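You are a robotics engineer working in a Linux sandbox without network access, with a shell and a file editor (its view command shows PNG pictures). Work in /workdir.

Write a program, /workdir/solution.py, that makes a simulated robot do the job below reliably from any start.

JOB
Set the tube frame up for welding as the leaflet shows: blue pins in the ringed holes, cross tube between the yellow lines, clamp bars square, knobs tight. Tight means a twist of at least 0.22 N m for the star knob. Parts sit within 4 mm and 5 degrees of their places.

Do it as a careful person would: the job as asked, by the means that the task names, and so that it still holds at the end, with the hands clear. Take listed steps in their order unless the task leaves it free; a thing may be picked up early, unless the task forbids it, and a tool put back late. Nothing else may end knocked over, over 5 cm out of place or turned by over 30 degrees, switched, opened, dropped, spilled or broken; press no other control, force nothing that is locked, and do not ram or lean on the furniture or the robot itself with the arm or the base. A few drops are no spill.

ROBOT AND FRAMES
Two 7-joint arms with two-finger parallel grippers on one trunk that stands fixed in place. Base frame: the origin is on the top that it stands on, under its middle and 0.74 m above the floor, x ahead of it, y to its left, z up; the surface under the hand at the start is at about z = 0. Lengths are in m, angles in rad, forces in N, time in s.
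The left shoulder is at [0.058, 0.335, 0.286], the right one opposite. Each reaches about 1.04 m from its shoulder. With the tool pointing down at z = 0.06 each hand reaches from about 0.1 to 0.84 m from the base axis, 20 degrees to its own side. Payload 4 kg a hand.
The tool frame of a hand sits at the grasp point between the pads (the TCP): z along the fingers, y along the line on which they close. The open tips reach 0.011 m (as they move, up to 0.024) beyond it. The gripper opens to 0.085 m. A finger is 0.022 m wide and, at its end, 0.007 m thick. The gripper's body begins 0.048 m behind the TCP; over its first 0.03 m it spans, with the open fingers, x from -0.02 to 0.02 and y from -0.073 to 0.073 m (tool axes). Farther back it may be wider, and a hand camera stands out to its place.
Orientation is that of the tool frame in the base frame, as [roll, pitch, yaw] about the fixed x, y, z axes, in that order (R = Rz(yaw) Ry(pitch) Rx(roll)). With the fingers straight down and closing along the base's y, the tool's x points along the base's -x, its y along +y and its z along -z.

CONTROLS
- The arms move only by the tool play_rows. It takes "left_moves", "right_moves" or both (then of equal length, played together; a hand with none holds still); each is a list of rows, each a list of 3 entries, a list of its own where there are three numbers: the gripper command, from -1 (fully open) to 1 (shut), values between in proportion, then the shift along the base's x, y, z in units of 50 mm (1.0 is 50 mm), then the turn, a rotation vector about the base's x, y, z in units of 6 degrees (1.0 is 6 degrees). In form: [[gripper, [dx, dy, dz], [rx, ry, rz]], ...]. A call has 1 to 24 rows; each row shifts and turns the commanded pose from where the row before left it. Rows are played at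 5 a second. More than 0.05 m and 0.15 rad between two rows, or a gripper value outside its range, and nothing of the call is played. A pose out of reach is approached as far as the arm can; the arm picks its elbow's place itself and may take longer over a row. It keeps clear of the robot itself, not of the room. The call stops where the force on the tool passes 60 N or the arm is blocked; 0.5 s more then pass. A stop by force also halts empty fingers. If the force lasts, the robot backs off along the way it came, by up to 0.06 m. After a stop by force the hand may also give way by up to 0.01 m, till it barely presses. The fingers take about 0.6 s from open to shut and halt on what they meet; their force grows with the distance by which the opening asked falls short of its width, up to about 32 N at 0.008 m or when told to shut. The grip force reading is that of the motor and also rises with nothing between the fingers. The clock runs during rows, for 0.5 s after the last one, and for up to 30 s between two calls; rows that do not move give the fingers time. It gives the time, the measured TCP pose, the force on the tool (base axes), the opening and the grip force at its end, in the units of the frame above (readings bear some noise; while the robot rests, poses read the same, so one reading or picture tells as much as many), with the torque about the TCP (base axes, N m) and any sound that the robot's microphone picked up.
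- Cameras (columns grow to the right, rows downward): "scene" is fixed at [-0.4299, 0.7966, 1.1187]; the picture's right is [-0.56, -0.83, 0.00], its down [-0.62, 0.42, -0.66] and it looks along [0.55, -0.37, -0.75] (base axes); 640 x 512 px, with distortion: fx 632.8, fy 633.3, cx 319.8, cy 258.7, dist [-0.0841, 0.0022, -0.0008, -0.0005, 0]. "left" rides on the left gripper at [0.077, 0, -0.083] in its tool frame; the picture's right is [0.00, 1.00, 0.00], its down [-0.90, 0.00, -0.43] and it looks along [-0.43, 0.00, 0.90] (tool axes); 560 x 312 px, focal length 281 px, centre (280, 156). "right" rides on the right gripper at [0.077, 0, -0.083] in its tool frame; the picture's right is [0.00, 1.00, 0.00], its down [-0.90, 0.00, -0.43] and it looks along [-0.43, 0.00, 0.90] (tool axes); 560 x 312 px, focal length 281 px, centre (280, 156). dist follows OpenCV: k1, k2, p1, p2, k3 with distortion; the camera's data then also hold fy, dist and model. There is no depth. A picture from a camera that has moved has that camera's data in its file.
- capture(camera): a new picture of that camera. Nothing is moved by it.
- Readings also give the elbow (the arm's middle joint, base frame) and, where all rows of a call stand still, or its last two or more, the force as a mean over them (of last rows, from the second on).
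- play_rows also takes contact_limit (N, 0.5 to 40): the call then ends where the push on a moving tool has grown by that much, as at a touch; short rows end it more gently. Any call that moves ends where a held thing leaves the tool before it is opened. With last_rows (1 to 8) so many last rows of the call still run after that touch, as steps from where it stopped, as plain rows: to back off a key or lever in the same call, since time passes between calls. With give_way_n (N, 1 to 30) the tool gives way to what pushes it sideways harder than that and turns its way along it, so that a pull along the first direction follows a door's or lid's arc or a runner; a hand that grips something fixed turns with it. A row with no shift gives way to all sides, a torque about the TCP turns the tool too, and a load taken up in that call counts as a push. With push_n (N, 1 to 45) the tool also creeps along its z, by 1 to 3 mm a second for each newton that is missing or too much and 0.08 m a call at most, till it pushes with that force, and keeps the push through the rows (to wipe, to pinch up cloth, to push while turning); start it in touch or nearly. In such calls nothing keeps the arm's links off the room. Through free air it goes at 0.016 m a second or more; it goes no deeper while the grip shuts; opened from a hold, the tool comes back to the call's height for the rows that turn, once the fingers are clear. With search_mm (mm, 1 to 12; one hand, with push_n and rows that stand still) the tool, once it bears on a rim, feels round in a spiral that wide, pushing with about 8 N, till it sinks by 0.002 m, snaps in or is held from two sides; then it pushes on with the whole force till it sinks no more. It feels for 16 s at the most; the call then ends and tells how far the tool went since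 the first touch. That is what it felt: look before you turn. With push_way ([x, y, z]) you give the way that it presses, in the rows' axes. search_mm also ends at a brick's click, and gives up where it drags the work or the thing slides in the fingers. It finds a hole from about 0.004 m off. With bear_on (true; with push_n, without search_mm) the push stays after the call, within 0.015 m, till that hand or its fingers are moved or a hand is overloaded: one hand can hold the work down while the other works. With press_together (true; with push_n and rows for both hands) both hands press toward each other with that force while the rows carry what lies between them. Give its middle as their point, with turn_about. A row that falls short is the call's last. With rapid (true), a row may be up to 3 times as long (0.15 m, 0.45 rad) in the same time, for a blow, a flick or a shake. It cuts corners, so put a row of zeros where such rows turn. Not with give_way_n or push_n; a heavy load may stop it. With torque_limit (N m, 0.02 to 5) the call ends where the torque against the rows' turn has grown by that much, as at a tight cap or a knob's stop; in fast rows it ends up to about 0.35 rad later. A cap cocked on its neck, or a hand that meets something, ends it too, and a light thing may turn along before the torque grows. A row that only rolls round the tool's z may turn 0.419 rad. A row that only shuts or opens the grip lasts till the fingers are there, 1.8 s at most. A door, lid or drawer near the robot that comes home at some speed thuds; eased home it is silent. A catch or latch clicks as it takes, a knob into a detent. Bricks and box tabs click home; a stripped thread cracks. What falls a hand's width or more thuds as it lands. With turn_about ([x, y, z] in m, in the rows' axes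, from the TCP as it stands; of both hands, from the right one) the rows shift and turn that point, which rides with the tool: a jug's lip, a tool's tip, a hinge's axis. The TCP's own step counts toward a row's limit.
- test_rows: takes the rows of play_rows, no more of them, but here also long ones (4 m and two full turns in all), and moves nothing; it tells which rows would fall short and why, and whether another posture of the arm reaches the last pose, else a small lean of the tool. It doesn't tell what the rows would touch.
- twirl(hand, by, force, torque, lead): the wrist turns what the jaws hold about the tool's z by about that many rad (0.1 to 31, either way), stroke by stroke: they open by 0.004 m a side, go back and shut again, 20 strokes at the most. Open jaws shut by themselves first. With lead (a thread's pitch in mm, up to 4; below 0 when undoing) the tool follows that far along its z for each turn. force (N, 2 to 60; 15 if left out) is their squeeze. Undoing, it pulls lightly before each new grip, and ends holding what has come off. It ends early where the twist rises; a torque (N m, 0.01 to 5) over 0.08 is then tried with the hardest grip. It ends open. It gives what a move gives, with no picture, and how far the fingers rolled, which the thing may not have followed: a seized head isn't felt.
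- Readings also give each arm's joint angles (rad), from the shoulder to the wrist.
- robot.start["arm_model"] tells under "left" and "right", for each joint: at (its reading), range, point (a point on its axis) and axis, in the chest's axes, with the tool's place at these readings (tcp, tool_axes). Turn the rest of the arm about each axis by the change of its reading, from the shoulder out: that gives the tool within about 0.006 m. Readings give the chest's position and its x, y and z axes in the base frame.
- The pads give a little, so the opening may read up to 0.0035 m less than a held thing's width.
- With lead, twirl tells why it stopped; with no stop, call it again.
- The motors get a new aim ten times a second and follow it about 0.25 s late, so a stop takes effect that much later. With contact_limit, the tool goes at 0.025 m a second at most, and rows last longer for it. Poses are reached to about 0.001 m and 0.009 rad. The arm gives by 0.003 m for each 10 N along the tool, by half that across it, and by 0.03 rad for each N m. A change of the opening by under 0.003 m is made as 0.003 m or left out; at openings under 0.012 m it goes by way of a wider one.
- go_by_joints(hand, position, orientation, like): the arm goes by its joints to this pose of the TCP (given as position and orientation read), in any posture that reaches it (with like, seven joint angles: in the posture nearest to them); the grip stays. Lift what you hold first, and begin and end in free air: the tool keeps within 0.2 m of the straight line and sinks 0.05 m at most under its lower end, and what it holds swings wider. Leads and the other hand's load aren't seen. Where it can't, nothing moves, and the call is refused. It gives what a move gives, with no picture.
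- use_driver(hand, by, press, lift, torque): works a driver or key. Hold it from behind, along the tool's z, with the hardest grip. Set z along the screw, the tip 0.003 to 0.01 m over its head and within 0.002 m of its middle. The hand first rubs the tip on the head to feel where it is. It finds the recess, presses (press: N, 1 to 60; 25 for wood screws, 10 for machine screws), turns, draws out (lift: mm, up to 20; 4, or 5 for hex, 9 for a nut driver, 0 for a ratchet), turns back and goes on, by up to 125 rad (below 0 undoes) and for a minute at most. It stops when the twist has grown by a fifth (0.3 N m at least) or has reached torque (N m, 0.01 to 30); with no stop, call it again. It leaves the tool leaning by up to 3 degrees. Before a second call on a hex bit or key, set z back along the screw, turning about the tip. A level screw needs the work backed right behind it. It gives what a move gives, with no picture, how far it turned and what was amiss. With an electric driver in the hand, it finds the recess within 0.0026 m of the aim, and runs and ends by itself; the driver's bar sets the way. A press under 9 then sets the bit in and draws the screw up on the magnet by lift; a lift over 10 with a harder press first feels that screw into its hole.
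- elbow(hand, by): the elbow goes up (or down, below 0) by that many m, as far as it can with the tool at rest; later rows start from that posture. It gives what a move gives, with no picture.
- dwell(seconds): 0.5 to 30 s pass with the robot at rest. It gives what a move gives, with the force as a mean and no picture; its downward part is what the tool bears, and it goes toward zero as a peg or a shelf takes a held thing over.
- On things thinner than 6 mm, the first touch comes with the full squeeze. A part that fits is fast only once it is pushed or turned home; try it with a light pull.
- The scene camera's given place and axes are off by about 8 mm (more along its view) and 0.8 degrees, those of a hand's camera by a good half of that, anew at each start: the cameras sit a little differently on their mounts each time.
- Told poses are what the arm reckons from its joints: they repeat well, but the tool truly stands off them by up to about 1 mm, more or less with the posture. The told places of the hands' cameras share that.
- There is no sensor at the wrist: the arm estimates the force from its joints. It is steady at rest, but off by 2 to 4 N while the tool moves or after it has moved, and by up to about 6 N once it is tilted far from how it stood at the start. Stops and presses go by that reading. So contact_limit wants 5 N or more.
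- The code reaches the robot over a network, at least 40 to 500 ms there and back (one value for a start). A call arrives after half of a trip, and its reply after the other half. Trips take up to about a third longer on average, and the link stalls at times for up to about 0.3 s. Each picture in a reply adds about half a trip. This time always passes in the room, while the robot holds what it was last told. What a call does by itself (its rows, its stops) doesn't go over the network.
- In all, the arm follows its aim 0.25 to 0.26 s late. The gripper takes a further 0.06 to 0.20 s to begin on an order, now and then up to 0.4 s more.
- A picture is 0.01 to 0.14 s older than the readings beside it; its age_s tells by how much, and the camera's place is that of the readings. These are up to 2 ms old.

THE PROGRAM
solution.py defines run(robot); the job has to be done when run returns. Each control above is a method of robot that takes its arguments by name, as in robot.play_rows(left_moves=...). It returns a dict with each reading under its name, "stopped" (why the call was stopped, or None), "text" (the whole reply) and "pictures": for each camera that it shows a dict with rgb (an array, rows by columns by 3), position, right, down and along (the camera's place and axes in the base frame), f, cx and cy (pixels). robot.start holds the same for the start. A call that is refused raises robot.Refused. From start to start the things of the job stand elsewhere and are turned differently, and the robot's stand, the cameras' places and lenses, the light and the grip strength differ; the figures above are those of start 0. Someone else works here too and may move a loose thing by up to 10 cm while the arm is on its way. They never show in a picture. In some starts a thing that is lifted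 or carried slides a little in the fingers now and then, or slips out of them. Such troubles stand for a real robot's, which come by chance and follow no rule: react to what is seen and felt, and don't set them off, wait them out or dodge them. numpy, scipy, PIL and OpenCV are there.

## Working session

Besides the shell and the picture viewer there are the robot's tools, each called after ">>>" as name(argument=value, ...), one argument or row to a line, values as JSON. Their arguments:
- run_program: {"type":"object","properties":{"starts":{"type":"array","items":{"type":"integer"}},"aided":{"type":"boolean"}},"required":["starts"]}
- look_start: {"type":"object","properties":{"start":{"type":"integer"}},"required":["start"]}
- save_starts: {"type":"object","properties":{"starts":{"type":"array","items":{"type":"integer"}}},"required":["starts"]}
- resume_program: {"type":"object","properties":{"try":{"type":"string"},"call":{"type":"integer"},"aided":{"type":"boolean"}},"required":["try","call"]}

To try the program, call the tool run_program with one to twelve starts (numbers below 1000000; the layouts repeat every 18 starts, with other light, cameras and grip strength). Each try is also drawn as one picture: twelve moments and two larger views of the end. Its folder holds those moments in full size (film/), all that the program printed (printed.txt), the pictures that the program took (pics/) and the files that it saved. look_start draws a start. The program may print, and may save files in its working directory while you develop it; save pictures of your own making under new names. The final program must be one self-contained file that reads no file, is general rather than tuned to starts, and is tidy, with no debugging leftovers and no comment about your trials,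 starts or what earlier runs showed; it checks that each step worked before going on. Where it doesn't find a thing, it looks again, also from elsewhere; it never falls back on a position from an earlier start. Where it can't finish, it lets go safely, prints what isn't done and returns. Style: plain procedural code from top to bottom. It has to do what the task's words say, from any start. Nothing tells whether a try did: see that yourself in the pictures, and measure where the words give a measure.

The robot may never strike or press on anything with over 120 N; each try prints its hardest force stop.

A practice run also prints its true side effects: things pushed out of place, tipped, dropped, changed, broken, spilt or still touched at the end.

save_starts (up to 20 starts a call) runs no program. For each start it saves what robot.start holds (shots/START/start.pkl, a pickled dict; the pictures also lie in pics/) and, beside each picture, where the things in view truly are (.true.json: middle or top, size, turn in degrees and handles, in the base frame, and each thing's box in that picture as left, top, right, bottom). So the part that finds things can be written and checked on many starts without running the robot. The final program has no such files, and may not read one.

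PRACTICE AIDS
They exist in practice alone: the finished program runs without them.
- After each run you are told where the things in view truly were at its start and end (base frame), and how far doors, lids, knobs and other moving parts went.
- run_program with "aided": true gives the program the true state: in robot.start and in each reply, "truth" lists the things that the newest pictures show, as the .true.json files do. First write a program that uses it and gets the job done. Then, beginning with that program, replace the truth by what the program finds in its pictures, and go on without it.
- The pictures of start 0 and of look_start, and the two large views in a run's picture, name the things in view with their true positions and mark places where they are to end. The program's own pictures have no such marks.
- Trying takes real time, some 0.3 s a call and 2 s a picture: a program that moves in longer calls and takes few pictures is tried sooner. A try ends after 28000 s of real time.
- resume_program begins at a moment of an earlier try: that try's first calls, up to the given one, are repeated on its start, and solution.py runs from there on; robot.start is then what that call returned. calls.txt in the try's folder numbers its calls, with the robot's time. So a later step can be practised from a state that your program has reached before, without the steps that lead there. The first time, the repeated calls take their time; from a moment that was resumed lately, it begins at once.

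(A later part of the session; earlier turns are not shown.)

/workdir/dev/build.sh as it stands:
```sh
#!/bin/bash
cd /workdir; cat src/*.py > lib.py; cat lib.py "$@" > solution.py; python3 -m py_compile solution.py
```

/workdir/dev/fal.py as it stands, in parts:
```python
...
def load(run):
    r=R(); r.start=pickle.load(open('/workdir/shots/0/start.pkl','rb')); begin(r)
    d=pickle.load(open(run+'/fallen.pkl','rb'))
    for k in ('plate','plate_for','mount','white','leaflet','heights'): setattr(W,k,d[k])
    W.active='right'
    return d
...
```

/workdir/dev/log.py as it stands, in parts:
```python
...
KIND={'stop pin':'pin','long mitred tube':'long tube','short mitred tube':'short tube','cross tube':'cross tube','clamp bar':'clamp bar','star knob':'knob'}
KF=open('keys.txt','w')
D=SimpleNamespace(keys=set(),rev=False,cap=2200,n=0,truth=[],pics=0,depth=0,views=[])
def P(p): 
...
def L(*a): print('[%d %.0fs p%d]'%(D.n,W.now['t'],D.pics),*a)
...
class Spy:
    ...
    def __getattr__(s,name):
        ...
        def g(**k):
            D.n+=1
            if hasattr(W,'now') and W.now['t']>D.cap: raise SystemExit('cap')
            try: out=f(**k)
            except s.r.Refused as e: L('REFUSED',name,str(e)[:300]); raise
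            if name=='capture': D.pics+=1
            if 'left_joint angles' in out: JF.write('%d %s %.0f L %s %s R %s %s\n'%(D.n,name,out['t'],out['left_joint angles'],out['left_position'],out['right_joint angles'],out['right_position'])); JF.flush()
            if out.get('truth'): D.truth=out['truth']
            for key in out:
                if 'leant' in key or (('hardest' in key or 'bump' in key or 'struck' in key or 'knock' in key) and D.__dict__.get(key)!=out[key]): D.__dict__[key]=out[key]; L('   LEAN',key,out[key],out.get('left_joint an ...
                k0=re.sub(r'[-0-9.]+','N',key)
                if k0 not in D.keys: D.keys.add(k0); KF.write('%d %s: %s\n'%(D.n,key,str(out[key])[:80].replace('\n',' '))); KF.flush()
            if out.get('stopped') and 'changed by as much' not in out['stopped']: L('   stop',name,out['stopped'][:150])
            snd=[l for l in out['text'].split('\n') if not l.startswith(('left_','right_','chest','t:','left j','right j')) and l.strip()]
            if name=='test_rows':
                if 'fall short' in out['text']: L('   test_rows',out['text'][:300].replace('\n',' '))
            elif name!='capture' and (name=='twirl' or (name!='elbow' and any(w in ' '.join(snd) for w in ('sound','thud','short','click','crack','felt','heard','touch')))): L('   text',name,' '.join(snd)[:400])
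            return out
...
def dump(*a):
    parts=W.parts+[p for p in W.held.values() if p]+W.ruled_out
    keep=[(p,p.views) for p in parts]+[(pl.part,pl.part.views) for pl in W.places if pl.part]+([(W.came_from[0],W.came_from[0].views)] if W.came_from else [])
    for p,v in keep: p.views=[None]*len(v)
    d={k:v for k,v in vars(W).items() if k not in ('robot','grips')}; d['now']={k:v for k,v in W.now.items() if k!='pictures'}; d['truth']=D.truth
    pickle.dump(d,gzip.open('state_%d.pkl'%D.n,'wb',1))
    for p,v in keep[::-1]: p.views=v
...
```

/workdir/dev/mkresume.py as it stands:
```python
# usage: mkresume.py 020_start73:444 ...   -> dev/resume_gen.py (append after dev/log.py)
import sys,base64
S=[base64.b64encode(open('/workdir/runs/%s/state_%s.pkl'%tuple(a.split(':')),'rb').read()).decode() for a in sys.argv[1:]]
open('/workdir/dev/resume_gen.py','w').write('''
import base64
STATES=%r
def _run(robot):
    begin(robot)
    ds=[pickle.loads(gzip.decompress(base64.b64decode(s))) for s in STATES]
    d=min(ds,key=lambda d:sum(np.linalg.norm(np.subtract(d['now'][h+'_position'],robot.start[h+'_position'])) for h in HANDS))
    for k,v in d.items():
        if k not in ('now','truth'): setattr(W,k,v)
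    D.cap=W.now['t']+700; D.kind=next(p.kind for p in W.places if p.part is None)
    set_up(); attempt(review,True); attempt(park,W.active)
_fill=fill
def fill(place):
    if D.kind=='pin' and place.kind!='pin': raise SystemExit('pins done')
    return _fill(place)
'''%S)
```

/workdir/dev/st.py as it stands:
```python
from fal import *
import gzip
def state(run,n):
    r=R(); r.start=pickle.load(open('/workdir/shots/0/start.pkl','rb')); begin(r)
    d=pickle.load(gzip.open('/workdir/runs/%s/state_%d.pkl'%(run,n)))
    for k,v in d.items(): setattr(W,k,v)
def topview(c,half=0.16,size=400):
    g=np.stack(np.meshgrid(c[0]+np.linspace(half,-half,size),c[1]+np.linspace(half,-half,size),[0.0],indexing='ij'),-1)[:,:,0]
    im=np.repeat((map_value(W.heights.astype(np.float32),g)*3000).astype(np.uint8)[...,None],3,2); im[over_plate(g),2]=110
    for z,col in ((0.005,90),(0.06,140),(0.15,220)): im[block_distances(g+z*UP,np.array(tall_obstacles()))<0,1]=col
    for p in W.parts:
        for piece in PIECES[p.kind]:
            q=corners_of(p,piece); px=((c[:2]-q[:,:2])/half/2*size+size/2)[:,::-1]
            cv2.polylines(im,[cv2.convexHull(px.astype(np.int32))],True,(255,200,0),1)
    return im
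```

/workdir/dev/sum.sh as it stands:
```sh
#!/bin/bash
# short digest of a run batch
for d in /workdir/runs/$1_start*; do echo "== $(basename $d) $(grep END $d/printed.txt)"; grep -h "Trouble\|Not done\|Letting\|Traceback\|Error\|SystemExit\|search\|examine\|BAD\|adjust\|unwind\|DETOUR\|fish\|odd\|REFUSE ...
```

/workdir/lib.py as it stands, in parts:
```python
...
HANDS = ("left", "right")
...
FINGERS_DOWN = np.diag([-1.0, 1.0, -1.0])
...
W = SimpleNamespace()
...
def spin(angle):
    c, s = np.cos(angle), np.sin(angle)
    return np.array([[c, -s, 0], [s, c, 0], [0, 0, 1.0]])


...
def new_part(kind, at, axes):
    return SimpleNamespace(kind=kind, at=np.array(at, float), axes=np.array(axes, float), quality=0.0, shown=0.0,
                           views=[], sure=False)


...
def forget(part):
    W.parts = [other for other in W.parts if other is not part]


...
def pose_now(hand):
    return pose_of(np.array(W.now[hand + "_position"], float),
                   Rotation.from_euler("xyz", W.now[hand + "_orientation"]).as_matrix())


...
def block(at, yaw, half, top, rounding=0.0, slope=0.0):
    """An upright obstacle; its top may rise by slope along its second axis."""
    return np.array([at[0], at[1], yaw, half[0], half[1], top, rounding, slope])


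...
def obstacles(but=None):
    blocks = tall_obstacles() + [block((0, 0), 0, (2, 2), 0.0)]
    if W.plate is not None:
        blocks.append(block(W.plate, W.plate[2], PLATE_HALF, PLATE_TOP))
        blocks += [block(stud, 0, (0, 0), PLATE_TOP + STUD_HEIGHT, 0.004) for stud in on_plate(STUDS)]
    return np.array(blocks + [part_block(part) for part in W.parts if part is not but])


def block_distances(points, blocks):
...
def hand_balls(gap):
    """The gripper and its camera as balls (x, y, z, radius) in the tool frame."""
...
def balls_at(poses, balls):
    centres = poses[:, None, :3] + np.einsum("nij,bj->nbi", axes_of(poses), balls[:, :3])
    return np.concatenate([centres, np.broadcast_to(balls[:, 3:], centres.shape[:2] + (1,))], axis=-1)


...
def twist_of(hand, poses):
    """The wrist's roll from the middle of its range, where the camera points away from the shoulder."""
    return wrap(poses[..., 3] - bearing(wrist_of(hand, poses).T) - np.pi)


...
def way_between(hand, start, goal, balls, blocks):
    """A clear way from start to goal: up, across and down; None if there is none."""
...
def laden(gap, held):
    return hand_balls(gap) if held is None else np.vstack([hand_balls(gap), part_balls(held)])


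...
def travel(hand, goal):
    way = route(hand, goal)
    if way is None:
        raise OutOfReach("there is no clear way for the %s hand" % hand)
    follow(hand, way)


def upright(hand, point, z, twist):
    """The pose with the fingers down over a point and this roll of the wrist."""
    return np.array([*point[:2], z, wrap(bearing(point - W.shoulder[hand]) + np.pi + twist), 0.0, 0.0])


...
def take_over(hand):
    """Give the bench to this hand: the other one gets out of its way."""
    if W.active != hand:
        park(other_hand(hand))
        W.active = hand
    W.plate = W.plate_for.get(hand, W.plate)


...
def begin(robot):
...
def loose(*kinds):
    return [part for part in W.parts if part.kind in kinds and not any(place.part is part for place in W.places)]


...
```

View /workdir/runs/037_start112/film.png

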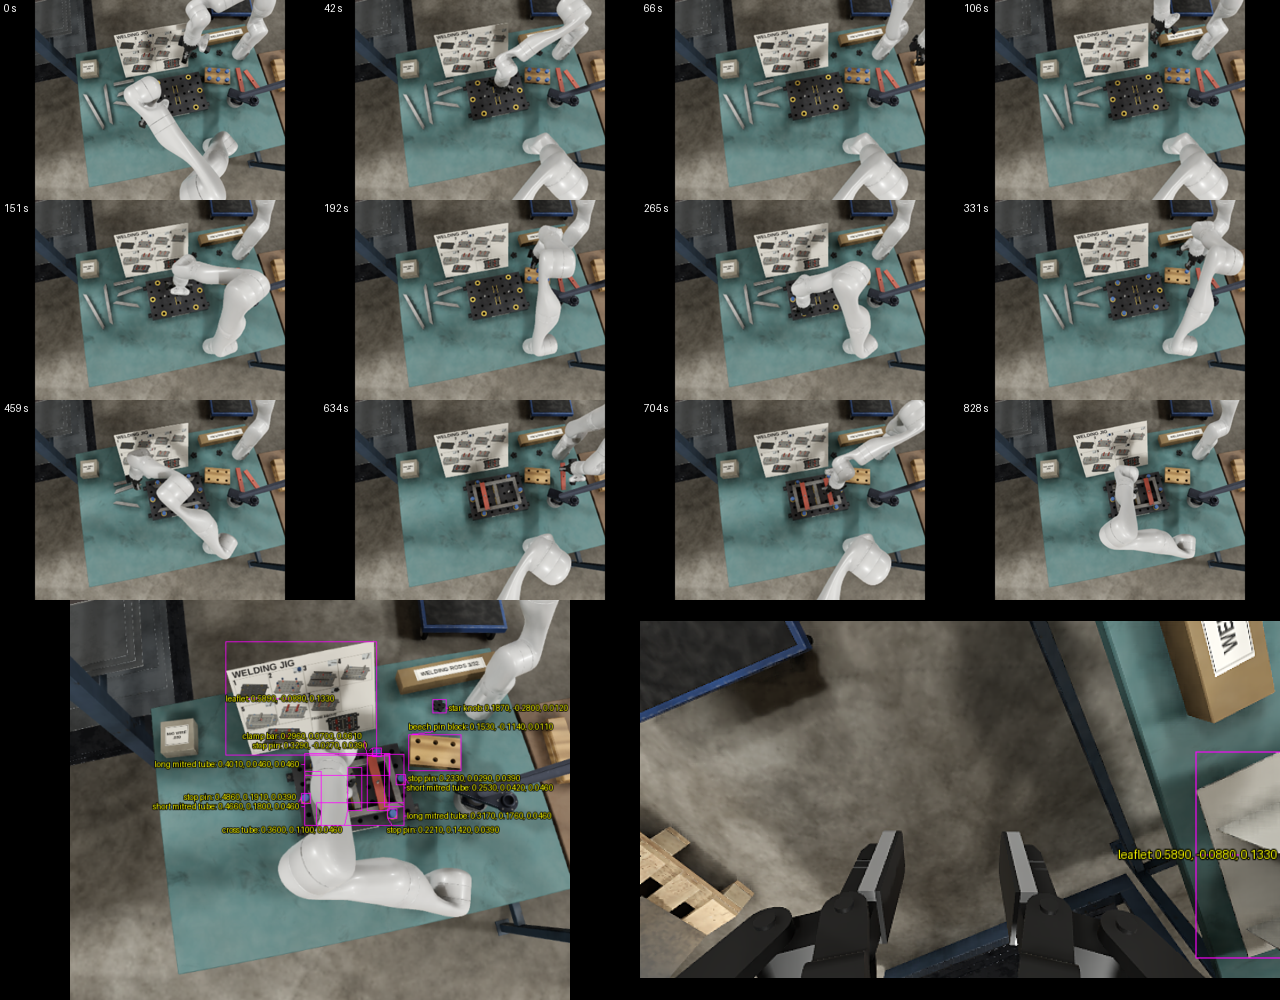

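```bash
cd /workdir && sed -n '/^6[5-9] /,$p' runs/037_start112/joints.txt | cut -c1-200; ls runs/037_start112/pics runs/037_start112/film| head -80
```

```text
67 play_rows 707 L [-0.693, 0.326, 0.595, 1.372, -0.183, 1.494, -0.126] [0.2602, 0.7222, 0.3495] R [1.356, 0.632, 0.466, 1.035, -0.068, 1.562, -1.752] [0.339, 0.1318, 0.3053]
68 elbow 708 L [-0.693, 0.326, 0.595, 1.372, -0.183, 1.494, -0.126] [0.2602, 0.7221, 0.3494] R [1.239, 0.616, 0.216, 1.026, 0.072, 1.562, -1.848] [0.3391, 0.1317, 0.3054]
71 play_rows 712 L [-0.693, 0.326, 0.595, 1.372, -0.183, 1.494, -0.126] [0.2602, 0.7222, 0.3495] R [1.216, 0.84, 0.347, 0.888, -0.145, 1.609, -2.519] [0.3507, 0.1596, 0.2222]
74 play_rows 717 L [-0.693, 0.326, 0.595, 1.372, -0.183, 1.494, -0.126] [0.2603, 0.7221, 0.3494] R [0.764, 0.319, 0.571, 1.504, -0.087, 1.457, -2.356] [0.4421, -0.21, 0.3129]
75 elbow 718 L [-0.693, 0.326, 0.595, 1.372, -0.183, 1.494, -0.126] [0.2602, 0.7221, 0.3495] R [0.764, 0.319, 0.571, 1.503, -0.086, 1.457, -2.356] [0.4422, -0.2095, 0.3128]
77 play_rows 722 L [-0.693, 0.326, 0.595, 1.372, -0.183, 1.494, -0.126] [0.2603, 0.7221, 0.3493] R [-0.187, 0.387, 0.944, 1.374, -0.314, 1.536, -1.986] [0.3667, -0.6456, 0.3505]
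78 elbow 723 L [-0.693, 0.326, 0.595, 1.372, -0.183, 1.494, -0.126] [0.2602, 0.7222, 0.3494] R [-0.279, 0.354, 0.784, 1.372, -0.25, 1.517, -2.054] [0.3665, -0.6458, 0.3503]
79 go_by_joints 726 L [-0.693, 0.326, 0.595, 1.372, -0.183, 1.494, -0.126] [0.2602, 0.7222, 0.3494] R [-0.768, 0.305, 0.058, 1.353, -0.024, 1.485, -2.272] [0.3662, -0.6458, 0.3503]
80 play_rows 727 L [-0.693, 0.326, 0.595, 1.372, -0.183, 1.494, -0.126] [0.2602, 0.7222, 0.3494] R [-0.768, 0.305, 0.058, 1.353, -0.024, 1.485, -2.272] [0.3663, -0.6457, 0.3501]
82 play_rows 731 L [-0.199, 0.464, 0.143, 1.25, -0.065, 1.433, 0.367] [0.5403, 0.4694, 0.3084] R [-0.768, 0.305, 0.058, 1.353, -0.024, 1.485, -2.272] [0.3662, -0.6457, 0.3502]
84 play_rows 736 L [0.403, 0.653, -0.251, 1.079, 0.15, 1.426, 0.829] [0.5441, 0.0472, 0.2675] R [-0.768, 0.305, 0.058, 1.353, -0.024, 1.485, -2.272] [0.3662, -0.6458, 0.3501]
86 play_rows 740 L [0.876, 0.922, -0.422, 1.169, 0.368, 1.126, 1.108] [0.3451, -0.1987, 0.0988] R [-0.768, 0.305, 0.058, 1.353, -0.024, 1.485, -2.272] [0.3663, -0.6457, 0.3501]
89 play_rows 742 L [0.885, 0.983, -0.401, 1.204, 0.389, 1.03, 1.082] [0.3454, -0.1996, 0.052] R [-0.768, 0.305, 0.058, 1.353, -0.024, 1.485, -2.272] [0.3663, -0.6457, 0.3501]
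90 play_rows 743 L [0.885, 0.984, -0.401, 1.199, 0.389, 1.033, 1.084] [0.346, -0.2004, 0.0521] R [-0.768, 0.305, 0.058, 1.353, -0.024, 1.485, -2.272] [0.3663, -0.6457, 0.3501]
91 play_rows 744 L [0.885, 0.983, -0.403, 1.203, 0.387, 1.031, 1.082] [0.3446, -0.1999, 0.0519] R [-0.768, 0.305, 0.058, 1.353, -0.024, 1.485, -2.272] [0.3663, -0.6457, 0.3501]
92 play_rows 745 L [0.881, 0.984, -0.405, 1.203, 0.391, 1.033, 1.093] [0.3458, -0.1996, 0.0521] R [-0.768, 0.305, 0.058, 1.353, -0.024, 1.485, -2.272] [0.3663, -0.6457, 0.3501]
93 play_rows 746 L [0.885, 0.983, -0.403, 1.203, 0.387, 1.031, 1.082] [0.3445, -0.1999, 0.0519] R [-0.768, 0.305, 0.058, 1.353, -0.024, 1.485, -2.272] [0.3663, -0.6457, 0.3501]
94 play_rows 748 L [0.888, 1.016, -0.391, 1.215, 0.401, 0.986, 1.073] [0.3456, -0.1998, 0.0283] R [-0.768, 0.305, 0.058, 1.353, -0.024, 1.485, -2.272] [0.3663, -0.6457, 0.3502]
95 play_rows 750 L [0.89, 1.016, -0.391, 1.216, 0.405, 0.984, 1.077] [0.3452, -0.1999, 0.0281] R [-0.768, 0.305, 0.058, 1.353, -0.024, 1.485, -2.272] [0.3663, -0.6457, 0.3501]
96 play_rows 752 L [0.881, 0.923, -0.421, 1.164, 0.374, 1.127, 1.101] [0.3456, -0.2006, 0.0994] R [-0.768, 0.305, 0.059, 1.353, -0.024, 1.485, -2.272] [0.3663, -0.6457, 0.3501]
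98 play_rows 757 L [0.229, 0.419, -0.304, 1.859, 0.155, 0.885, 1.182] [0.4232, 0.1508, 0.1639] R [-0.766, 0.305, 0.059, 1.353, -0.024, 1.485, -2.271] [0.3663, -0.6457, 0.3502]
101 play_rows 759 L [0.251, 0.503, -0.283, 1.918, 0.195, 0.745, 1.145] [0.4241, 0.1503, 0.1162] R [-0.766, 0.305, 0.059, 1.353, -0.024, 1.485, -2.271] [0.3663, -0.6457, 0.3502]
102 play_rows 760 L [0.258, 0.504, -0.276, 1.915, 0.199, 0.754, 1.133] [0.4237, 0.1513, 0.1162] R [-0.766, 0.305, 0.059, 1.353, -0.024, 1.485, -2.271] [0.3663, -0.6457, 0.3501]
103 play_rows 761 L [0.248, 0.503, -0.283, 1.918, 0.195, 0.745, 1.147] [0.4245, 0.1511, 0.1166] R [-0.766, 0.305, 0.059, 1.353, -0.024, 1.485, -2.271] [0.3663, -0.6457, 0.3501]
104 play_rows 762 L [0.255, 0.504, -0.279, 1.915, 0.197, 0.749, 1.138] [0.4243, 0.1506, 0.1163] R [-0.766, 0.305, 0.059, 1.353, -0.024, 1.485, -2.271] [0.3663, -0.6457, 0.3501]
105 play_rows 765 L [0.264, 0.531, -0.269, 1.932, 0.211, 0.707, 1.126] [0.4238, 0.1506, 0.1015] R [-0.766, 0.305, 0.059, 1.353, -0.024, 1.485, -2.271] [0.3663, -0.6457, 0.3501]
106 twirl 828 L [-0.227, 0.824, -1.107, 1.92, 0.895, 1.005, 2.92] [0.4214, 0.1501, 0.1006] R [-0.766, 0.305, 0.059, 1.353, -0.024, 1.485, -2.271] [0.3663, -0.6457, 0.3501]
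runs/037_start112/film:
00_0s.png
01_42s.png
02_66s.png
03_106s.png
04_151s.png
05_192s.png
06_265s.png
07_331s.png
08_459s.png
09_634s.png
10_704s.png
11_828s.png

runs/037_start112/pics:
468_right.json
468_right.png
471_right.json
471_right.png
474_right.json
474_right.png
478_right.json
478_right.png
491_right.json
491_right.png
494_right.json
494_right.png
497_right.json
497_right.png
503_right.json
503_right.png
506_right.json
506_right.png
509_right.json
509_right.png
518_right.json
518_right.png
526_right.json
526_right.png
536_right.json
536_right.png
540_right.json
540_right.png
543_right.json
543_right.png
558_left.json
558_left.png
571_left.json
571_left.png
```

```bash
cd /workdir && python3 - <<'E'
s=open('dev/log.py').read()
s=s.replace("            for key in out:\n","""            for t in out.get('truth') or ():
                if t['name'] not in KIND:
                    o=D.other.setdefault(t['name'],t['centre'])
                    if 0.0012<np.linalg.norm(np.subtract(o,t['centre']))<0.08: L('   NUDGED',t['name'],o,t['centre'],name,out.get('left_position'),out.get('right_position')); D.other[t['name']]=t['centre']
            for key in out:
""",1).replace("D=SimpleNamespace(","D=SimpleNamespace(other={},")
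open('dev/log.py','w').write(s)
E
sed -i 's/\\|LEAN/\\|LEAN\\|NUDGED/' dev/sum.sh; grep "survey leaflet" runs/035*/printed.txt; sed -n '488,494p' runs/037_start112/calls.txt; python3 dev/mkresume.py 037_start112:72; sed -i "s/\['t'\]+700/['t']+48/" dev/resume_gen.py; dev/build.sh dev/log.py dev/resume_gen.py
```

```text
runs/035_start100/printed.txt:[85 111s p22] survey leaflet [ 0.6551 -0.027  -1.7623  0.21    0.0965  0.167   0.      1.732 ]
runs/035_start110/printed.txt:[89 125s p22] survey leaflet [ 0.5571 -0.074  -2.5728  0.21    0.0965  0.167   0.      1.732 ]
runs/035_start111/printed.txt:[82 108s p22] survey leaflet [ 0.6216  0.2724 -1.4418  0.21    0.0965  0.167   0.      1.732 ]
runs/035_start112/printed.txt:[104 165s p24] survey leaflet [ 0.585  -0.0792 -2.5729  0.21    0.0965  0.167   0.      1.732 ]
runs/035_start113/printed.txt:[92 125s p22] survey leaflet [ 0.676   0.0596 -1.9993  0.21    0.0965  0.167   0.      1.732 ]
runs/035_start114/printed.txt:[104 154s p22] survey leaflet [ 0.5791 -0.0866 -2.4024  0.21    0.0965  0.167   0.      1.732 ]
runs/035_start115/printed.txt:[89 132s p21] survey leaflet [ 0.5285 -0.1145 -2.3182  0.21    0.0965  0.167   0.      1.732 ]
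runs/035_start116/printed.txt:[94 124s p22] survey leaflet [ 0.6002 -0.0566 -2.3343  0.21    0.0965  0.167   0.      1.732 ]
runs/035_start117/printed.txt:[80 120s p21] survey leaflet [ 0.6654  0.0736 -1.6551  0.21    0.0965  0.167   0.      1.732 ]
runs/035_start74/printed.txt:[89 142s p22] survey leaflet [ 0.5571 -0.0742 -2.572   0.21    0.0965  0.167   0.      1.732 ]
runs/035_start90/printed.txt:[88 123s p24] survey leaflet [ 0.5711  0.3336 -1.3616  0.21    0.0965  0.167   0.      1.732 ]
runs/035_start91/printed.txt:[84 135s p22] survey leaflet [ 0.6813  0.1095 -1.7153  0.21    0.0965  0.167   0.      1.732 ]
488 708.4 s elbow
489 708.5 s capture
490 708.8 s test_rows
491 711.5 s play_rows
492 711.6 s capture
493 712.9 s test_rows
494 716.9 s play_rows
```

>>> resume_program(
  try="037_start112",
  call=492,
  aided=true,
)

```text
start 112: the program ran to its end; ended at 760 s after 32 calls; force stops 0; side effects: jig knob0 is still touched; picture: runs/038_start112/film.png
truly, at the start (base frame, m): stop pin middle [0.201, -0.069, 0.025], turned -164.0 degrees; stop pin middle [0.145, -0.086, 0.025], turned -164.0 degrees; stop pin middle [0.089, -0.102, 0.025], turned -164.0 degrees; stop pin middle [0.217, -0.127, 0.025], turned -164.0 degrees; stop pin middle [0.162, -0.143, 0.025], turned -164.0 degrees; stop pin middle [0.106, -0.159, 0.025], turned -164.0 degrees; long mitred tube middle [0.742, 0.316, 0.01], turned -56.0 degrees; short mitred tube middle [0.631, 0.274, 0.01], turned -167.0 degrees; clamp bar middle [0.001, -0.147, 0.005], turned -154.0 degrees; long mitred tube middle [0.806, 0.387, 0.01], turned 144.0 degrees; short mitred tube middle [0.649, 0.188, 0.01], turned -139.0 degrees; clamp bar middle [-0.08, -0.172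, 0.005], turned -129.0 degrees; cross tube middle [0.707, 0.148, 0.01], turned -146.0 degrees; star knob middle [0.344, -0.199, 0.012], turned -120.0 degrees; star knob middle [0.187, -0.28, 0.012], turned -161.0 degrees; leaflet middle [0.583, -0.082, 0.133], turned -148.0 degrees
truly, at the end (base frame, m): stop pin middle [0.389, 0.249, 0.039], turned -110.0 degrees; stop pin middle [0.329, -0.027, 0.039], turned -131.0 degrees; stop pin middle [0.221, 0.142, 0.039], turned -177.0 degrees; stop pin middle [0.486, 0.191, 0.039], turned -109.0 degrees; stop pin middle [0.497, 0.08, 0.039], turned -109.0 degrees; long mitred tube middle [0.401, 0.046, 0.046], turned 33.0 degrees; short mitred tube middle [0.466, 0.18, 0.046], turned 123.0 degrees; clamp bar middle [0.296, 0.07, 0.061], turned -148.0 degrees; long mitred tube middle [0.317, 0.176, 0.046], turned -147.0 degrees; short mitred tube middle [0.253, 0.042, 0.046], turned -57.0 degrees; clamp bar middle [0.423, 0.151, 0.061], turned -147.0 degrees; cross tube middle [0.36, 0.11, 0.046], turned -57.0 degrees; star knob middle [0.423, 0.148, 0.1], turned -84.0 degrees; star knob middle [0.187, -0.28, 0.012], turned -161.0 degrees; leaflet middle [0.589, -0.088, 0.133], turned -146.0 degrees; beech pin block middle [0.153, -0.114, 0.011], turned -164.0 degrees
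```

```bash
cd /workdir && for d in runs/038*; do echo == $d; grep -v "^ *$\|^  File\|^    " $d/printed.txt | cut -c1-210 | head -32; cut -c1-200 $d/joints.txt; done
```

```text
== runs/038_start112
[0 712s p0] review
[6 717s p2]   check OK [0.  0.  0.  8.4] cross tube at [0.3593 0.1107 0.046 ] yaw -56.9 up 1.000 q0.75 s0.70 sure | err [-0.7  0.7  0. ] mm tilt 0 yaw -57.0
[6 717s p2] MOVE knob [-0.075  0.   ] left cost 0.11 pick [ 0.345  -0.1995  0.0289  0.7235  0.     -0.    ] put [ 0.4237  0.1502  0.0949  1.3547 -0.      0.    ] play 0.016 direct cpu 0.7
[19 743s p3]   again knob at [ 0.3443 -0.199   0.012 ] yaw 23.9 up 1.000 q1.00 s1.00 sure | err [ 0.3  0.  -0. ] mm tilt 0 yaw -120.0
[24 749s p3]   picked gap 0.042 held [0.0005 0.0014 0.0166]
[27 751s p3]    NUDGED leaflet [0.583, -0.082, 0.133] [0.589, -0.088, 0.133] play_rows [0.4237, 0.1502, 0.1647] [0.3669, -0.6449, 0.3497]
[28 756s p4]   in hand [-0.6  0.2  0. ] turn [0. 0. 0.]  knob at [0.4221 0.1507 0.1481] yaw -12.6 up 1.000 q0.00 s0.00 | err [0.1 0.7 0.1] mm tilt 0 yaw -85.0
Traceback (most recent call last):
SystemExit: cap
[33 760s p4] END cpu 2
2 play_rows 714 L [-0.693, 0.326, 0.595, 1.372, -0.183, 1.494, -0.126] [0.2602, 0.7221, 0.3494] R [1.223, 0.712, 0.295, 0.855, -0.021, 1.71, -2.162] [0.3477, 0.1382, 0.3069]
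5 play_rows 717 L [-0.693, 0.326, 0.595, 1.372, -0.183, 1.494, -0.126] [0.2602, 0.7222, 0.3494] R [1.246, 0.592, 0.124, 1.333, 0.134, 1.216, -1.588] [0.3182, 0.1365, 0.2223]
8 play_rows 723 L [-0.693, 0.326, 0.595, 1.372, -0.183, 1.494, -0.126] [0.2604, 0.722, 0.3494] R [0.552, 0.442, 0.374, 1.197, -0.045, 1.517, -1.452] [0.5354, -0.2023, 0.344]
10 play_rows 728 L [-0.693, 0.326, 0.595, 1.372, -0.183, 1.494, -0.126] [0.2602, 0.7221, 0.3494] R [-0.295, 0.349, 0.749, 1.368, -0.232, 1.513, -1.344] [0.3666, -0.6452, 0.3504]
11 elbow 729 L [-0.693, 0.326, 0.595, 1.372, -0.183, 1.494, -0.126] [0.2602, 0.7222, 0.3494] R [-0.454, 0.319, 0.501, 1.367, -0.148, 1.496, -1.426] [0.3667, -0.645, 0.3498]
12 play_rows 730 L [-0.693, 0.326, 0.595, 1.372, -0.183, 1.494, -0.126] [0.2602, 0.7221, 0.3494] R [-0.452, 0.319, 0.501, 1.367, -0.148, 1.496, -1.424] [0.3668, -0.6449, 0.3497]
14 play_rows 735 L [-0.201, 0.464, 0.143, 1.25, -0.066, 1.431, 0.367] [0.541, 0.4693, 0.308] R [-0.452, 0.319, 0.501, 1.367, -0.148, 1.496, -1.424] [0.3667, -0.645, 0.3497]
16 play_rows 739 L [0.403, 0.651, -0.251, 1.082, 0.152, 1.424, 0.829] [0.5437, 0.0476, 0.2677] R [-0.454, 0.319, 0.501, 1.367, -0.148, 1.496, -1.424] [0.3666, -0.6451, 0.3497]
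18 play_rows 743 L [0.876, 0.923, -0.424, 1.166, 0.37, 1.127, 1.11] [0.3455, -0.1984, 0.0985] R [-0.452, 0.319, 0.501, 1.367, -0.148, 1.496, -1.424] [0.3668, -0.6449, 0.3497]
21 play_rows 745 L [0.883, 0.981, -0.405, 1.21, 0.393, 1.025, 1.087] [0.3442, -0.2003, 0.0521] R [-0.452, 0.319, 0.501, 1.367, -0.148, 1.496, -1.424] [0.3668, -0.6449, 0.3497]
22 play_rows 746 L [0.881, 0.979, -0.403, 1.21, 0.389, 1.023, 1.082] [0.3454, -0.2, 0.0525] R [-0.452, 0.319, 0.501, 1.367, -0.148, 1.496, -1.424] [0.3668, -0.6449, 0.3497]
23 play_rows 748 L [0.892, 1.014, -0.391, 1.216, 0.405, 0.986, 1.073] [0.3455, -0.2, 0.0286] R [-0.452, 0.319, 0.501, 1.367, -0.148, 1.496, -1.424] [0.3668, -0.6449, 0.3497]
24 play_rows 749 L [0.892, 1.014, -0.389, 1.216, 0.407, 0.984, 1.072] [0.3457, -0.2, 0.0286] R [-0.452, 0.319, 0.501, 1.367, -0.148, 1.496, -1.424] [0.3668, -0.6449, 0.3497]
25 play_rows 751 L [0.885, 0.927, -0.419, 1.157, 0.375, 1.136, 1.098] [0.3455, -0.2001, 0.0991] R [-0.452, 0.319, 0.501, 1.367, -0.148, 1.496, -1.424] [0.3668, -0.6449, 0.3497]
27 play_rows 756 L [0.232, 0.419, -0.304, 1.855, 0.159, 0.888, 1.18] [0.4237, 0.1502, 0.1647] R [-0.452, 0.319, 0.501, 1.367, -0.148, 1.496, -1.424] [0.3669, -0.6449, 0.3497]
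30 play_rows 758 L [0.253, 0.501, -0.279, 1.918, 0.197, 0.747, 1.138] [0.4241, 0.1504, 0.1167] R [-0.452, 0.319, 0.501, 1.367, -0.148, 1.496, -1.424] [0.3668, -0.6449, 0.3497]
31 play_rows 759 L [0.253, 0.503, -0.279, 1.916, 0.197, 0.747, 1.14] [0.4244, 0.1506, 0.1164] R [-0.452, 0.319, 0.501, 1.367, -0.148, 1.496, -1.424] [0.3668, -0.6449, 0.3497]
32 play_rows 760 L [0.257, 0.503, -0.279, 1.916, 0.197, 0.747, 1.136] [0.4238, 0.1492, 0.1165] R [-0.452, 0.319, 0.501, 1.367, -0.148, 1.496, -1.424] [0.3668, -0.6449, 0.3497]
```

```bash
cd /workdir/dev && cat > n7.py <<'E'
from st import *
state('037_start112',72)
k=min(loose('knob'),key=lambda p:abs(p.at[0]-.344)); forget(k)
a=np.array([0.3455,-0.2001,0.0991,0.7235,0,0]); b=np.array([0.4237,0.1502,0.1649,1.3547,0,0])
held=new_part('knob',[0,0,.0166],FINGERS_DOWN); B=laden(.042,held)
way=way_between('left',a,b,B,obstacles())
true=block((0.583,-0.082),np.radians(-148),(0.21,0.0965),0.167,slope=1.732)
for p in way:
    bb=balls_at(p[None],B)[0]; d=block_distances(bb,W.leaflet[None])-bb[:,3]; t=block_distances(bb,true[None])-bb[:,3]; i=t.argmin()
    print(p[:4],d.min().round(4),t.min().round(4),B[i],((bb[i,:3]-[.583,-.082,0])@spin(true[2])))
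E
python3 n7.py; python3 -c "
import json
for t in json.load(open('/workdir/shots/4/pics/000_scene.true.json')) :
    if 'leaf' in str(t): print(t)
" 2>&1 | cut -c1-600
```

```text
[ 0.3455 -0.2001  0.1227  0.7235] 0.0269 0.0235 [ 0.    -0.052 -0.063  0.022] [0.2555 0.0256 0.1857]
[ 0.3455 -0.2001  0.1464  0.7235] 0.0269 0.0235 [ 0.    -0.052 -0.063  0.022] [0.2555 0.0256 0.2094]
[ 0.3455 -0.2001  0.17    0.7235] 0.0283 0.0247 [ 0.    -0.052 -0.063  0.022] [0.2555 0.0256 0.233 ]
[ 0.3466 -0.1702  0.17    0.7503] 0.0233 0.0205 [ 0.    -0.052 -0.063  0.022] [0.2373 0.0005 0.233 ]
[ 0.3464 -0.1408  0.17    0.7772] 0.0347 0.033 [ 0.     -0.037  -0.0229  0.016 ] [ 0.2238 -0.0394  0.193 ]
[ 0.3453 -0.1123  0.17    0.804 ] 0.0534 0.0527 [ 0.     -0.037  -0.0229  0.016 ] [ 0.2087 -0.0643  0.193 ]
[ 0.3432 -0.0835  0.17    0.8324] 0.0756 0.0749 [ 0.0075 -0.025   0.0181  0.004 ] [ 0.2046 -0.0997  0.152 ]
[ 0.3404 -0.0546  0.17    0.8624] 0.1 0.0995 [ 0.     -0.037  -0.0229  0.016 ] [ 0.1801 -0.1164  0.193 ]
[ 0.3372 -0.0265  0.17    0.8939] 0.1259 0.1255 [ 0.    -0.052 -0.063  0.022] [ 0.1619 -0.1283  0.233 ]
[0.3335 0.0029 0.17   0.9302] 0.1562 0.156 [ 0.    -0.052 -0.063  0.022] [ 0.1477 -0.1557  0.233 ]
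[0.3304 0.0309 0.17   0.9697] 0.1869 0.1869 [ 0.    -0.052 -0.063  0.022] [ 0.1336 -0.182   0.233 ]
[0.3287 0.06   0.17   1.0186] 0.219 0.2192 [ 0.    -0.052 -0.063  0.022] [ 0.1173 -0.2085  0.233 ]
[0.3319 0.0886 0.17   1.0817] 0.2488 0.2492 [ 0.    -0.052 -0.063  0.022] [ 0.0966 -0.2327  0.233 ]
[0.3462 0.113  0.17   1.1606] 0.2676 0.2684 [ 0.    -0.052 -0.063  0.022] [ 0.0681 -0.248   0.233 ]
[0.3702 0.1284 0.17   1.2348] 0.263 0.263 [ 0.082  0.    -0.088  0.028] [ 0.1329 -0.2399  0.258 ]
[0.397  0.1394 0.17   1.2979] 0.2518 0.2521 [ 0.082  0.    -0.088  0.028] [ 0.101  -0.2311  0.258 ]
[0.4237 0.1502 0.17   1.3547] 0.241 0.2417 [ 0.082  0.    -0.088  0.028] [ 0.0694 -0.2227  0.258 ]
[0.4237 0.1502 0.1649 1.3547] 0.2387 0.2395 [ 0.082  0.    -0.088  0.028] [ 0.0694 -0.2227  0.2529]
```

```bash
cd /workdir/dev && cat >> n7.py <<'E'
print()
B=hand_balls(.0586); way=way_between('left',pose_now('left'),a,B,obstacles())
for p in way[-24:]:
    bb=balls_at(p[None],B)[0]; d=block_distances(bb,W.leaflet[None])-bb[:,3]; t=block_distances(bb,true[None])-bb[:,3]; i=t.argmin()
    print(p[:4],d.min().round(4),t.min().round(4),B[i],((bb[i,:3]-[.583,-.082,0])@spin(true[2])))
E
python3 n7.py | tail -24; python3 -c "
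import json
d=json.load(open('/workdir/shots/4/pics/000_scene.true.json'))
for t in (d if isinstance(d,list) else d.get('things',list(d.values())[0])):
    if 'leaf' in str(t): print(t)
" 2>&1 | cut -c1-600
```

```text
[0.5867 0.2373 0.2854 2.3093] 0.25 0.2537 [ 0.082  0.    -0.088  0.028] [-0.187  -0.1883  0.3735]
[0.585  0.2108 0.283  2.2233] 0.2238 0.2271 [ 0.082  0.    -0.088  0.028] [-0.1647 -0.1657  0.3711]
[0.5821 0.1843 0.2805 2.1373] 0.2 0.2029 [ 0.082  0.    -0.088  0.028] [-0.1411 -0.1444  0.3686]
[0.5772 0.1549 0.2778 2.0418] 0.1766 0.179 [ 0.082  0.    -0.088  0.028] [-0.1135 -0.1223  0.3659]
[0.5714 0.1285 0.2753 1.9558] 0.1583 0.1603 [ 0.082  0.    -0.088  0.028] [-0.0876 -0.1039  0.3634]
[0.5643 0.1022 0.2728 1.8698] 0.1426 0.1442 [ 0.082  0.    -0.088  0.028] [-0.0608 -0.0869  0.3609]
[0.5548 0.0732 0.2701 1.7743] 0.1266 0.128 [ 0.082  0.    -0.088  0.028] [-0.0299 -0.0698  0.3582]
[0.5448 0.0475 0.2676 1.6883] 0.1137 0.1149 [ 0.082  0.    -0.088  0.028] [-0.0013 -0.056   0.3557]
[0.5334 0.0222 0.2652 1.6024] 0.1021 0.103 [ 0.082  0.    -0.088  0.028] [ 0.028  -0.0438  0.3532]
[ 0.5193 -0.0055  0.2624  1.5068] 0.0909 0.0915 [ 0.082  0.    -0.088  0.028] [ 0.0613 -0.0321  0.3505]
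[ 0.5051 -0.0299  0.26    1.4208] 0.0823 0.0826 [ 0.082  0.    -0.088  0.028] [ 0.0917 -0.0232  0.348 ]
[ 0.4897 -0.0536  0.2575  1.3349] 0.0715 0.0722 [ 0.0075 -0.0333  0.0151  0.004 ] [ 0.0461 -0.0445  0.2424]
[ 0.4711 -0.0793  0.2548  1.2393] 0.0587 0.0592 [ 0.0075 -0.0333  0.0151  0.004 ] [ 0.0783 -0.031   0.2396]
[ 0.4531 -0.1016  0.2523  1.1534] 0.0486 0.0488 [ 0.0075 -0.0333  0.0151  0.004 ] [ 0.1081 -0.0204  0.2372]
[ 0.4338 -0.1231  0.2499  1.0674] 0.0398 0.0397 [ 0.0075 -0.0333  0.0151  0.004 ] [ 0.1386 -0.0114  0.2347]
[ 0.4134 -0.1438  0.2474  0.9814] 0.0325 0.0321 [ 0.0075 -0.0333  0.0151  0.004 ] [ 0.1698 -0.004   0.2322]
[ 0.3918 -0.1636  0.2449  0.8954] 0.0265 0.0258 [ 0.0075 -0.0333  0.0151  0.004 ] [0.2014 0.0018 0.2298]
[ 0.3666 -0.1844  0.2422  0.7999] 0.0266 0.0243 [ 0.     -0.0453 -0.0259  0.016 ] [0.2269 0.0161 0.268 ]
[ 0.3455 -0.2001  0.24    0.7235] 0.0445 0.0411 [ 0.     -0.0453 -0.0259  0.016 ] [0.2566 0.019  0.2659]
[ 0.3455 -0.2001  0.2118  0.7235] 0.0369 0.0334 [ 0.    -0.052 -0.063  0.022] [0.2555 0.0256 0.2748]
[ 0.3455 -0.2001  0.1836  0.7235] 0.0304 0.0268 [ 0.    -0.052 -0.063  0.022] [0.2555 0.0256 0.2466]
[ 0.3455 -0.2001  0.1555  0.7235] 0.0271 0.0236 [ 0.    -0.052 -0.063  0.022] [0.2555 0.0256 0.2185]
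[ 0.3455 -0.2001  0.1273  0.7235] 0.0269 0.0235 [ 0.    -0.052 -0.063  0.022] [0.2555 0.0256 0.1903]
[ 0.3455 -0.2001  0.0991  0.7235] 0.0243 0.0212 [ 0.     0.    -0.11   0.048] [ 0.264  -0.0257  0.2091]
{'name': 'leaflet', 'centre': [0.583, -0.082, 0.133], 'size': [0.42, 0.193, 0.265], 'yaw': -148.0, 'tilt': 0, 'foot_top_z': [0.0, 0.265], 'box': [219, 141, 361, 278]}
```

```bash
cd /workdir && cat dev/resume_gen.py | cut -c1-100 | tail -5 >/dev/null; cat > dev/x1.py <<'E'

_play=play
def play(hand,rows,**o):
    if hand!='left' or pose_now('left')[1]>0.06: return _play(hand,rows,**o)
    r=_play(hand,rows,**o)
    out=W.robot.capture(camera='scene')
    L('leaf',[(t['centre'],t['yaw'],t['tilt']) for t in W.now.get('truth') or () if t['name']=='leaflet'],[(t['centre'],t['yaw'],t['tilt']) for t in out.get('truth') or () if t['name']=='leaflet'],pose_now(hand),list(W.now['pictures']),W.now['text'][-150:].replace('\n',' '))
    return r
E
dev/build.sh dev/log.py dev/resume_gen.py dev/x1.py
```

```text
(no output)
```

>>> resume_program(
  try="037_start112",
  call=492,
  aided=true,
)

```text
start 112: the program ran to its end; ended at 761 s after 37 calls; force stops 0; side effects: jig knob0 is still touched; picture: runs/039_start112/film.png
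truly, at the start (base frame, m): stop pin middle [0.201, -0.069, 0.025], turned -164.0 degrees; stop pin middle [0.145, -0.086, 0.025], turned -164.0 degrees; stop pin middle [0.089, -0.102, 0.025], turned -164.0 degrees; stop pin middle [0.217, -0.127, 0.025], turned -164.0 degrees; stop pin middle [0.162, -0.143, 0.025], turned -164.0 degrees; stop pin middle [0.106, -0.159, 0.025], turned -164.0 degrees; long mitred tube middle [0.742, 0.316, 0.01], turned -56.0 degrees; short mitred tube middle [0.631, 0.274, 0.01], turned -167.0 degrees; clamp bar middle [0.001, -0.147, 0.005], turned -154.0 degrees; long mitred tube middle [0.806, 0.387, 0.01], turned 144.0 degrees; short mitred tube middle [0.649, 0.188, 0.01], turned -139.0 degrees; clamp bar middle [-0.08, -0.172, 0.005], turned -129.0 degrees; cross tube middle [0.707, 0.148, 0.01], turned -146.0 degrees; star knob middle [0.344, -0.199, 0.012], turned -120.0 degrees; star knob middle [0.187, -0.28, 0.012], turned -161.0 degrees; leaflet middle [0.583, -0.082, 0.133], turned -148.0 degrees
truly, at the end (base frame, m): stop pin middle [0.389, 0.249, 0.039], turned -110.0 degrees; stop pin middle [0.329, -0.027, 0.039], turned -131.0 degrees; stop pin middle [0.221, 0.142, 0.039], turned -177.0 degrees; stop pin middle [0.486, 0.191, 0.039], turned -109.0 degrees; stop pin middle [0.497, 0.08, 0.039], turned -109.0 degrees; long mitred tube middle [0.401, 0.046, 0.046], turned 33.0 degrees; short mitred tube middle [0.466, 0.18, 0.046], turned 123.0 degrees; clamp bar middle [0.296, 0.07, 0.061], turned -148.0 degrees; long mitred tube middle [0.317, 0.176, 0.046], turned -147.0 degrees; short mitred tube middle [0.253, 0.042, 0.046], turned -57.0 degrees; clamp bar middle [0.423, 0.151, 0.061], turned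 -147.0 degrees; cross tube middle [0.36, 0.11, 0.046], turned -57.0 degrees; star knob middle [0.422, 0.15, 0.1], turned -84.0 degrees; star knob middle [0.187, -0.28, 0.012], turned -161.0 degrees; leaflet middle [0.588, -0.088, 0.133], turned -146.0 degrees; beech pin block middle [0.153, -0.114, 0.011], turned -164.0 degrees
```

```bash
cd /workdir && for d in runs/039*; do echo == $d; grep -v "^ *$\|^  File\|^    " $d/printed.txt | cut -c1-190 | head -32; ls $d/pics/*.png; done
```

```text
== runs/039_start112
[0 712s p0] review
[6 717s p2] MOVE knob [-0.075  0.   ] left cost 0.11 pick [ 0.345  -0.1995  0.0289  0.7235  0.     -0.    ] put [ 0.4237  0.1502  0.0949  1.3547 -0.      0.    ] play 0.016 direct cpu 0.7
[19 743s p3] leaf [] [([0.583, -0.082, 0.133], -148.0, 0)] [ 0.3445 -0.199   0.0985  0.7296 -0.002  -0.0016] [] a turn about the tool's z of: [2.269, -4.887] chest position: [0.0001, 0.0002,
[20 743s p4]   again knob at [ 0.3443 -0.1989  0.012 ] yaw 24.0 up 1.000 q1.00 s1.00 sure | err [ 0.3  0.1 -0. ] mm tilt 0 yaw -120.0
[23 746s p5] leaf [] [] [ 0.3453 -0.2003  0.0526  0.7296 -0.002  -0.0036] [] a turn about the tool's z of: [2.269, -4.887] chest position: [0.0001, 0.0002, 0.2858] chest axes: [[1.0, 0.0, 0.
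[25 747s p6] leaf [] [] [ 0.3456 -0.2     0.0518  0.7296  0.002   0.0046] [] a turn about the tool's z of: [2.269, -4.887] chest position: [0.0001, 0.0002, 0.2858] chest axes: [[1.0, 0.0, 0.
[27 749s p7] leaf [] [] [ 0.3449 -0.1993  0.0284  0.7316  0.003   0.0016] [] a turn about the tool's z of: [2.269, -4.887] chest position: [0.0001, 0.0002, 0.2858] chest axes: [[1.0, 0.0, 0.
[29 751s p8] leaf [] [] [ 0.3448 -0.1994  0.0284  0.7326  0.003  -0.0004] [] a turn about the tool's z of: [2.269, -4.887] chest position: [0.0001, 0.0002, 0.2858] chest axes: [[1.0, 0.0, 0.
[29 751s p8]   picked gap 0.042 held [0.     0.0014 0.0164]
[30 751s p8]    NUDGED leaflet [0.583, -0.082, 0.133] [0.588, -0.088, 0.133] play_rows [0.345, -0.1997, 0.0992] [0.3667, -0.6454, 0.3502]
[31 753s p9] leaf [([0.588, -0.088, 0.133], -146.0, 0)] [([0.588, -0.088, 0.133], -146.0, 0)] [ 0.345  -0.1997  0.0992  0.7326  0.003  -0.0004] [] a turn about the tool's z of: [2.269, -4.88
[34 758s p10] leaf [([0.588, -0.088, 0.133], -146.0, 0)] [([0.588, -0.088, 0.133], -146.0, 0)] [ 0.4243  0.1501  0.1649  1.3526 -0.     -0.0036] [] a turn about the tool's z of: [2.793, -5.5
[35 758s p11]   in hand [-0.1  0.3  0. ] turn [-0.  0.  0.]  knob at [0.4227 0.1505 0.1485] yaw -12.5 up 1.000 q0.00 s0.00 | err [-0.3  0.5 -0.5] mm tilt 0 yaw -85.0
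Traceback (most recent call last):
SystemExit: cap
[38 760s p11] END cpu 2
runs/039_start112/pics/545_right.png
runs/039_start112/pics/548_right.png
runs/039_start112/pics/551_right.png
runs/039_start112/pics/564_scene.png
runs/039_start112/pics/565_left.png
runs/039_start112/pics/568_scene.png
runs/039_start112/pics/570_scene.png
runs/039_start112/pics/572_scene.png
runs/039_start112/pics/574_scene.png
runs/039_start112/pics/576_scene.png
runs/039_start112/pics/579_scene.png
runs/039_start112/pics/580_left.png
```

```bash
cd /workdir/dev && cat >> n7.py <<'E'
print('----')
for z in (.099,.075,.052,.028):
    p=np.array([.345,-.1995,z,.73,0,0]); bb=balls_at(p[None],B)[0]; t=block_distances(bb,true[None])-bb[:,3]
    for i in np.argsort(t)[:3]: print(z,t[i].round(4),B[i],((bb[i,:3]-[.583,-.082,0])@spin(true[2])))
ims=[cv2.resize(cv2.imread(f'/workdir/runs/039_start112/pics/{n}_scene.png')[0:220,320:540],None,fx=2.6,fy=2.6,interpolation=cv2.INTER_CUBIC) for n in (564,574)]
cv2.imwrite('/workdir/view/a.png',np.hstack(ims))
E
python3 n7.py | sed -n '/----/,$p'
```

```text
----
0.099 0.0217 [ 0.     0.    -0.11   0.048] [ 0.2641 -0.0265  0.209 ]
0.099 0.0232 [ 0.    -0.052 -0.063  0.022] [0.2552 0.0248 0.162 ]
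0.099 0.0289 [ 0.    -0.02  -0.065  0.022] [ 0.2607 -0.0068  0.164 ]
0.075 0.0148 [ 0.     0.    -0.11   0.048] [ 0.2641 -0.0265  0.185 ]
0.075 0.0232 [ 0.    -0.052 -0.063  0.022] [0.2552 0.0248 0.138 ]
0.075 0.0287 [ 0.    -0.02  -0.065  0.022] [ 0.2607 -0.0068  0.14  ]
0.052 0.0098 [ 0.     0.    -0.11   0.048] [ 0.2641 -0.0265  0.162 ]
0.052 0.0226 [ 0.     0.    -0.16   0.048] [ 0.2641 -0.0265  0.212 ]
0.052 0.0232 [ 0.    -0.052 -0.063  0.022] [0.2552 0.0248 0.115 ]
0.028 0.0068 [ 0.     0.    -0.11   0.048] [ 0.2641 -0.0265  0.138 ]
0.028 0.0156 [ 0.     0.    -0.16   0.048] [ 0.2641 -0.0265  0.188 ]
0.028 0.0232 [ 0.    -0.052 -0.063  0.022] [0.2552 0.0248 0.091 ]
```

View /workdir/view/a.png

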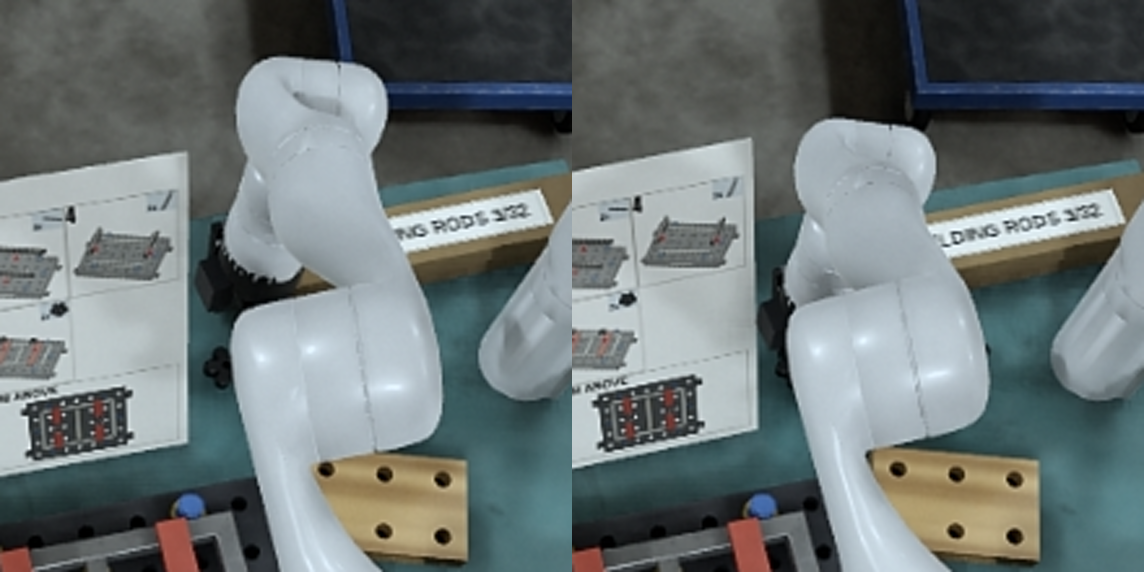

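```bash
cd /workdir && cat > dev/x2.py <<'E'

def _run(robot):
    begin(robot); out=[]
    for hand in HANDS:
        take_over(hand)
        for tw in (-2.5,-1.6,-0.8,0,0.8,1.6,2.5)[::int(np.sign(-twist_of(hand,pose_now(hand))))]:
            travel(hand,upright(hand,np.array([0.12,0.72,0]) if hand=='left' else np.array([0.22,0.2,0]),0.38,tw))
            r=robot.capture(camera='scene'); out.append((hand,pose_now(hand),r['pictures']['scene']))
    pickle.dump(out,open('hands.pkl','wb'))
E
dev/build.sh dev/log.py dev/x2.py
```

```text
(no output)
```

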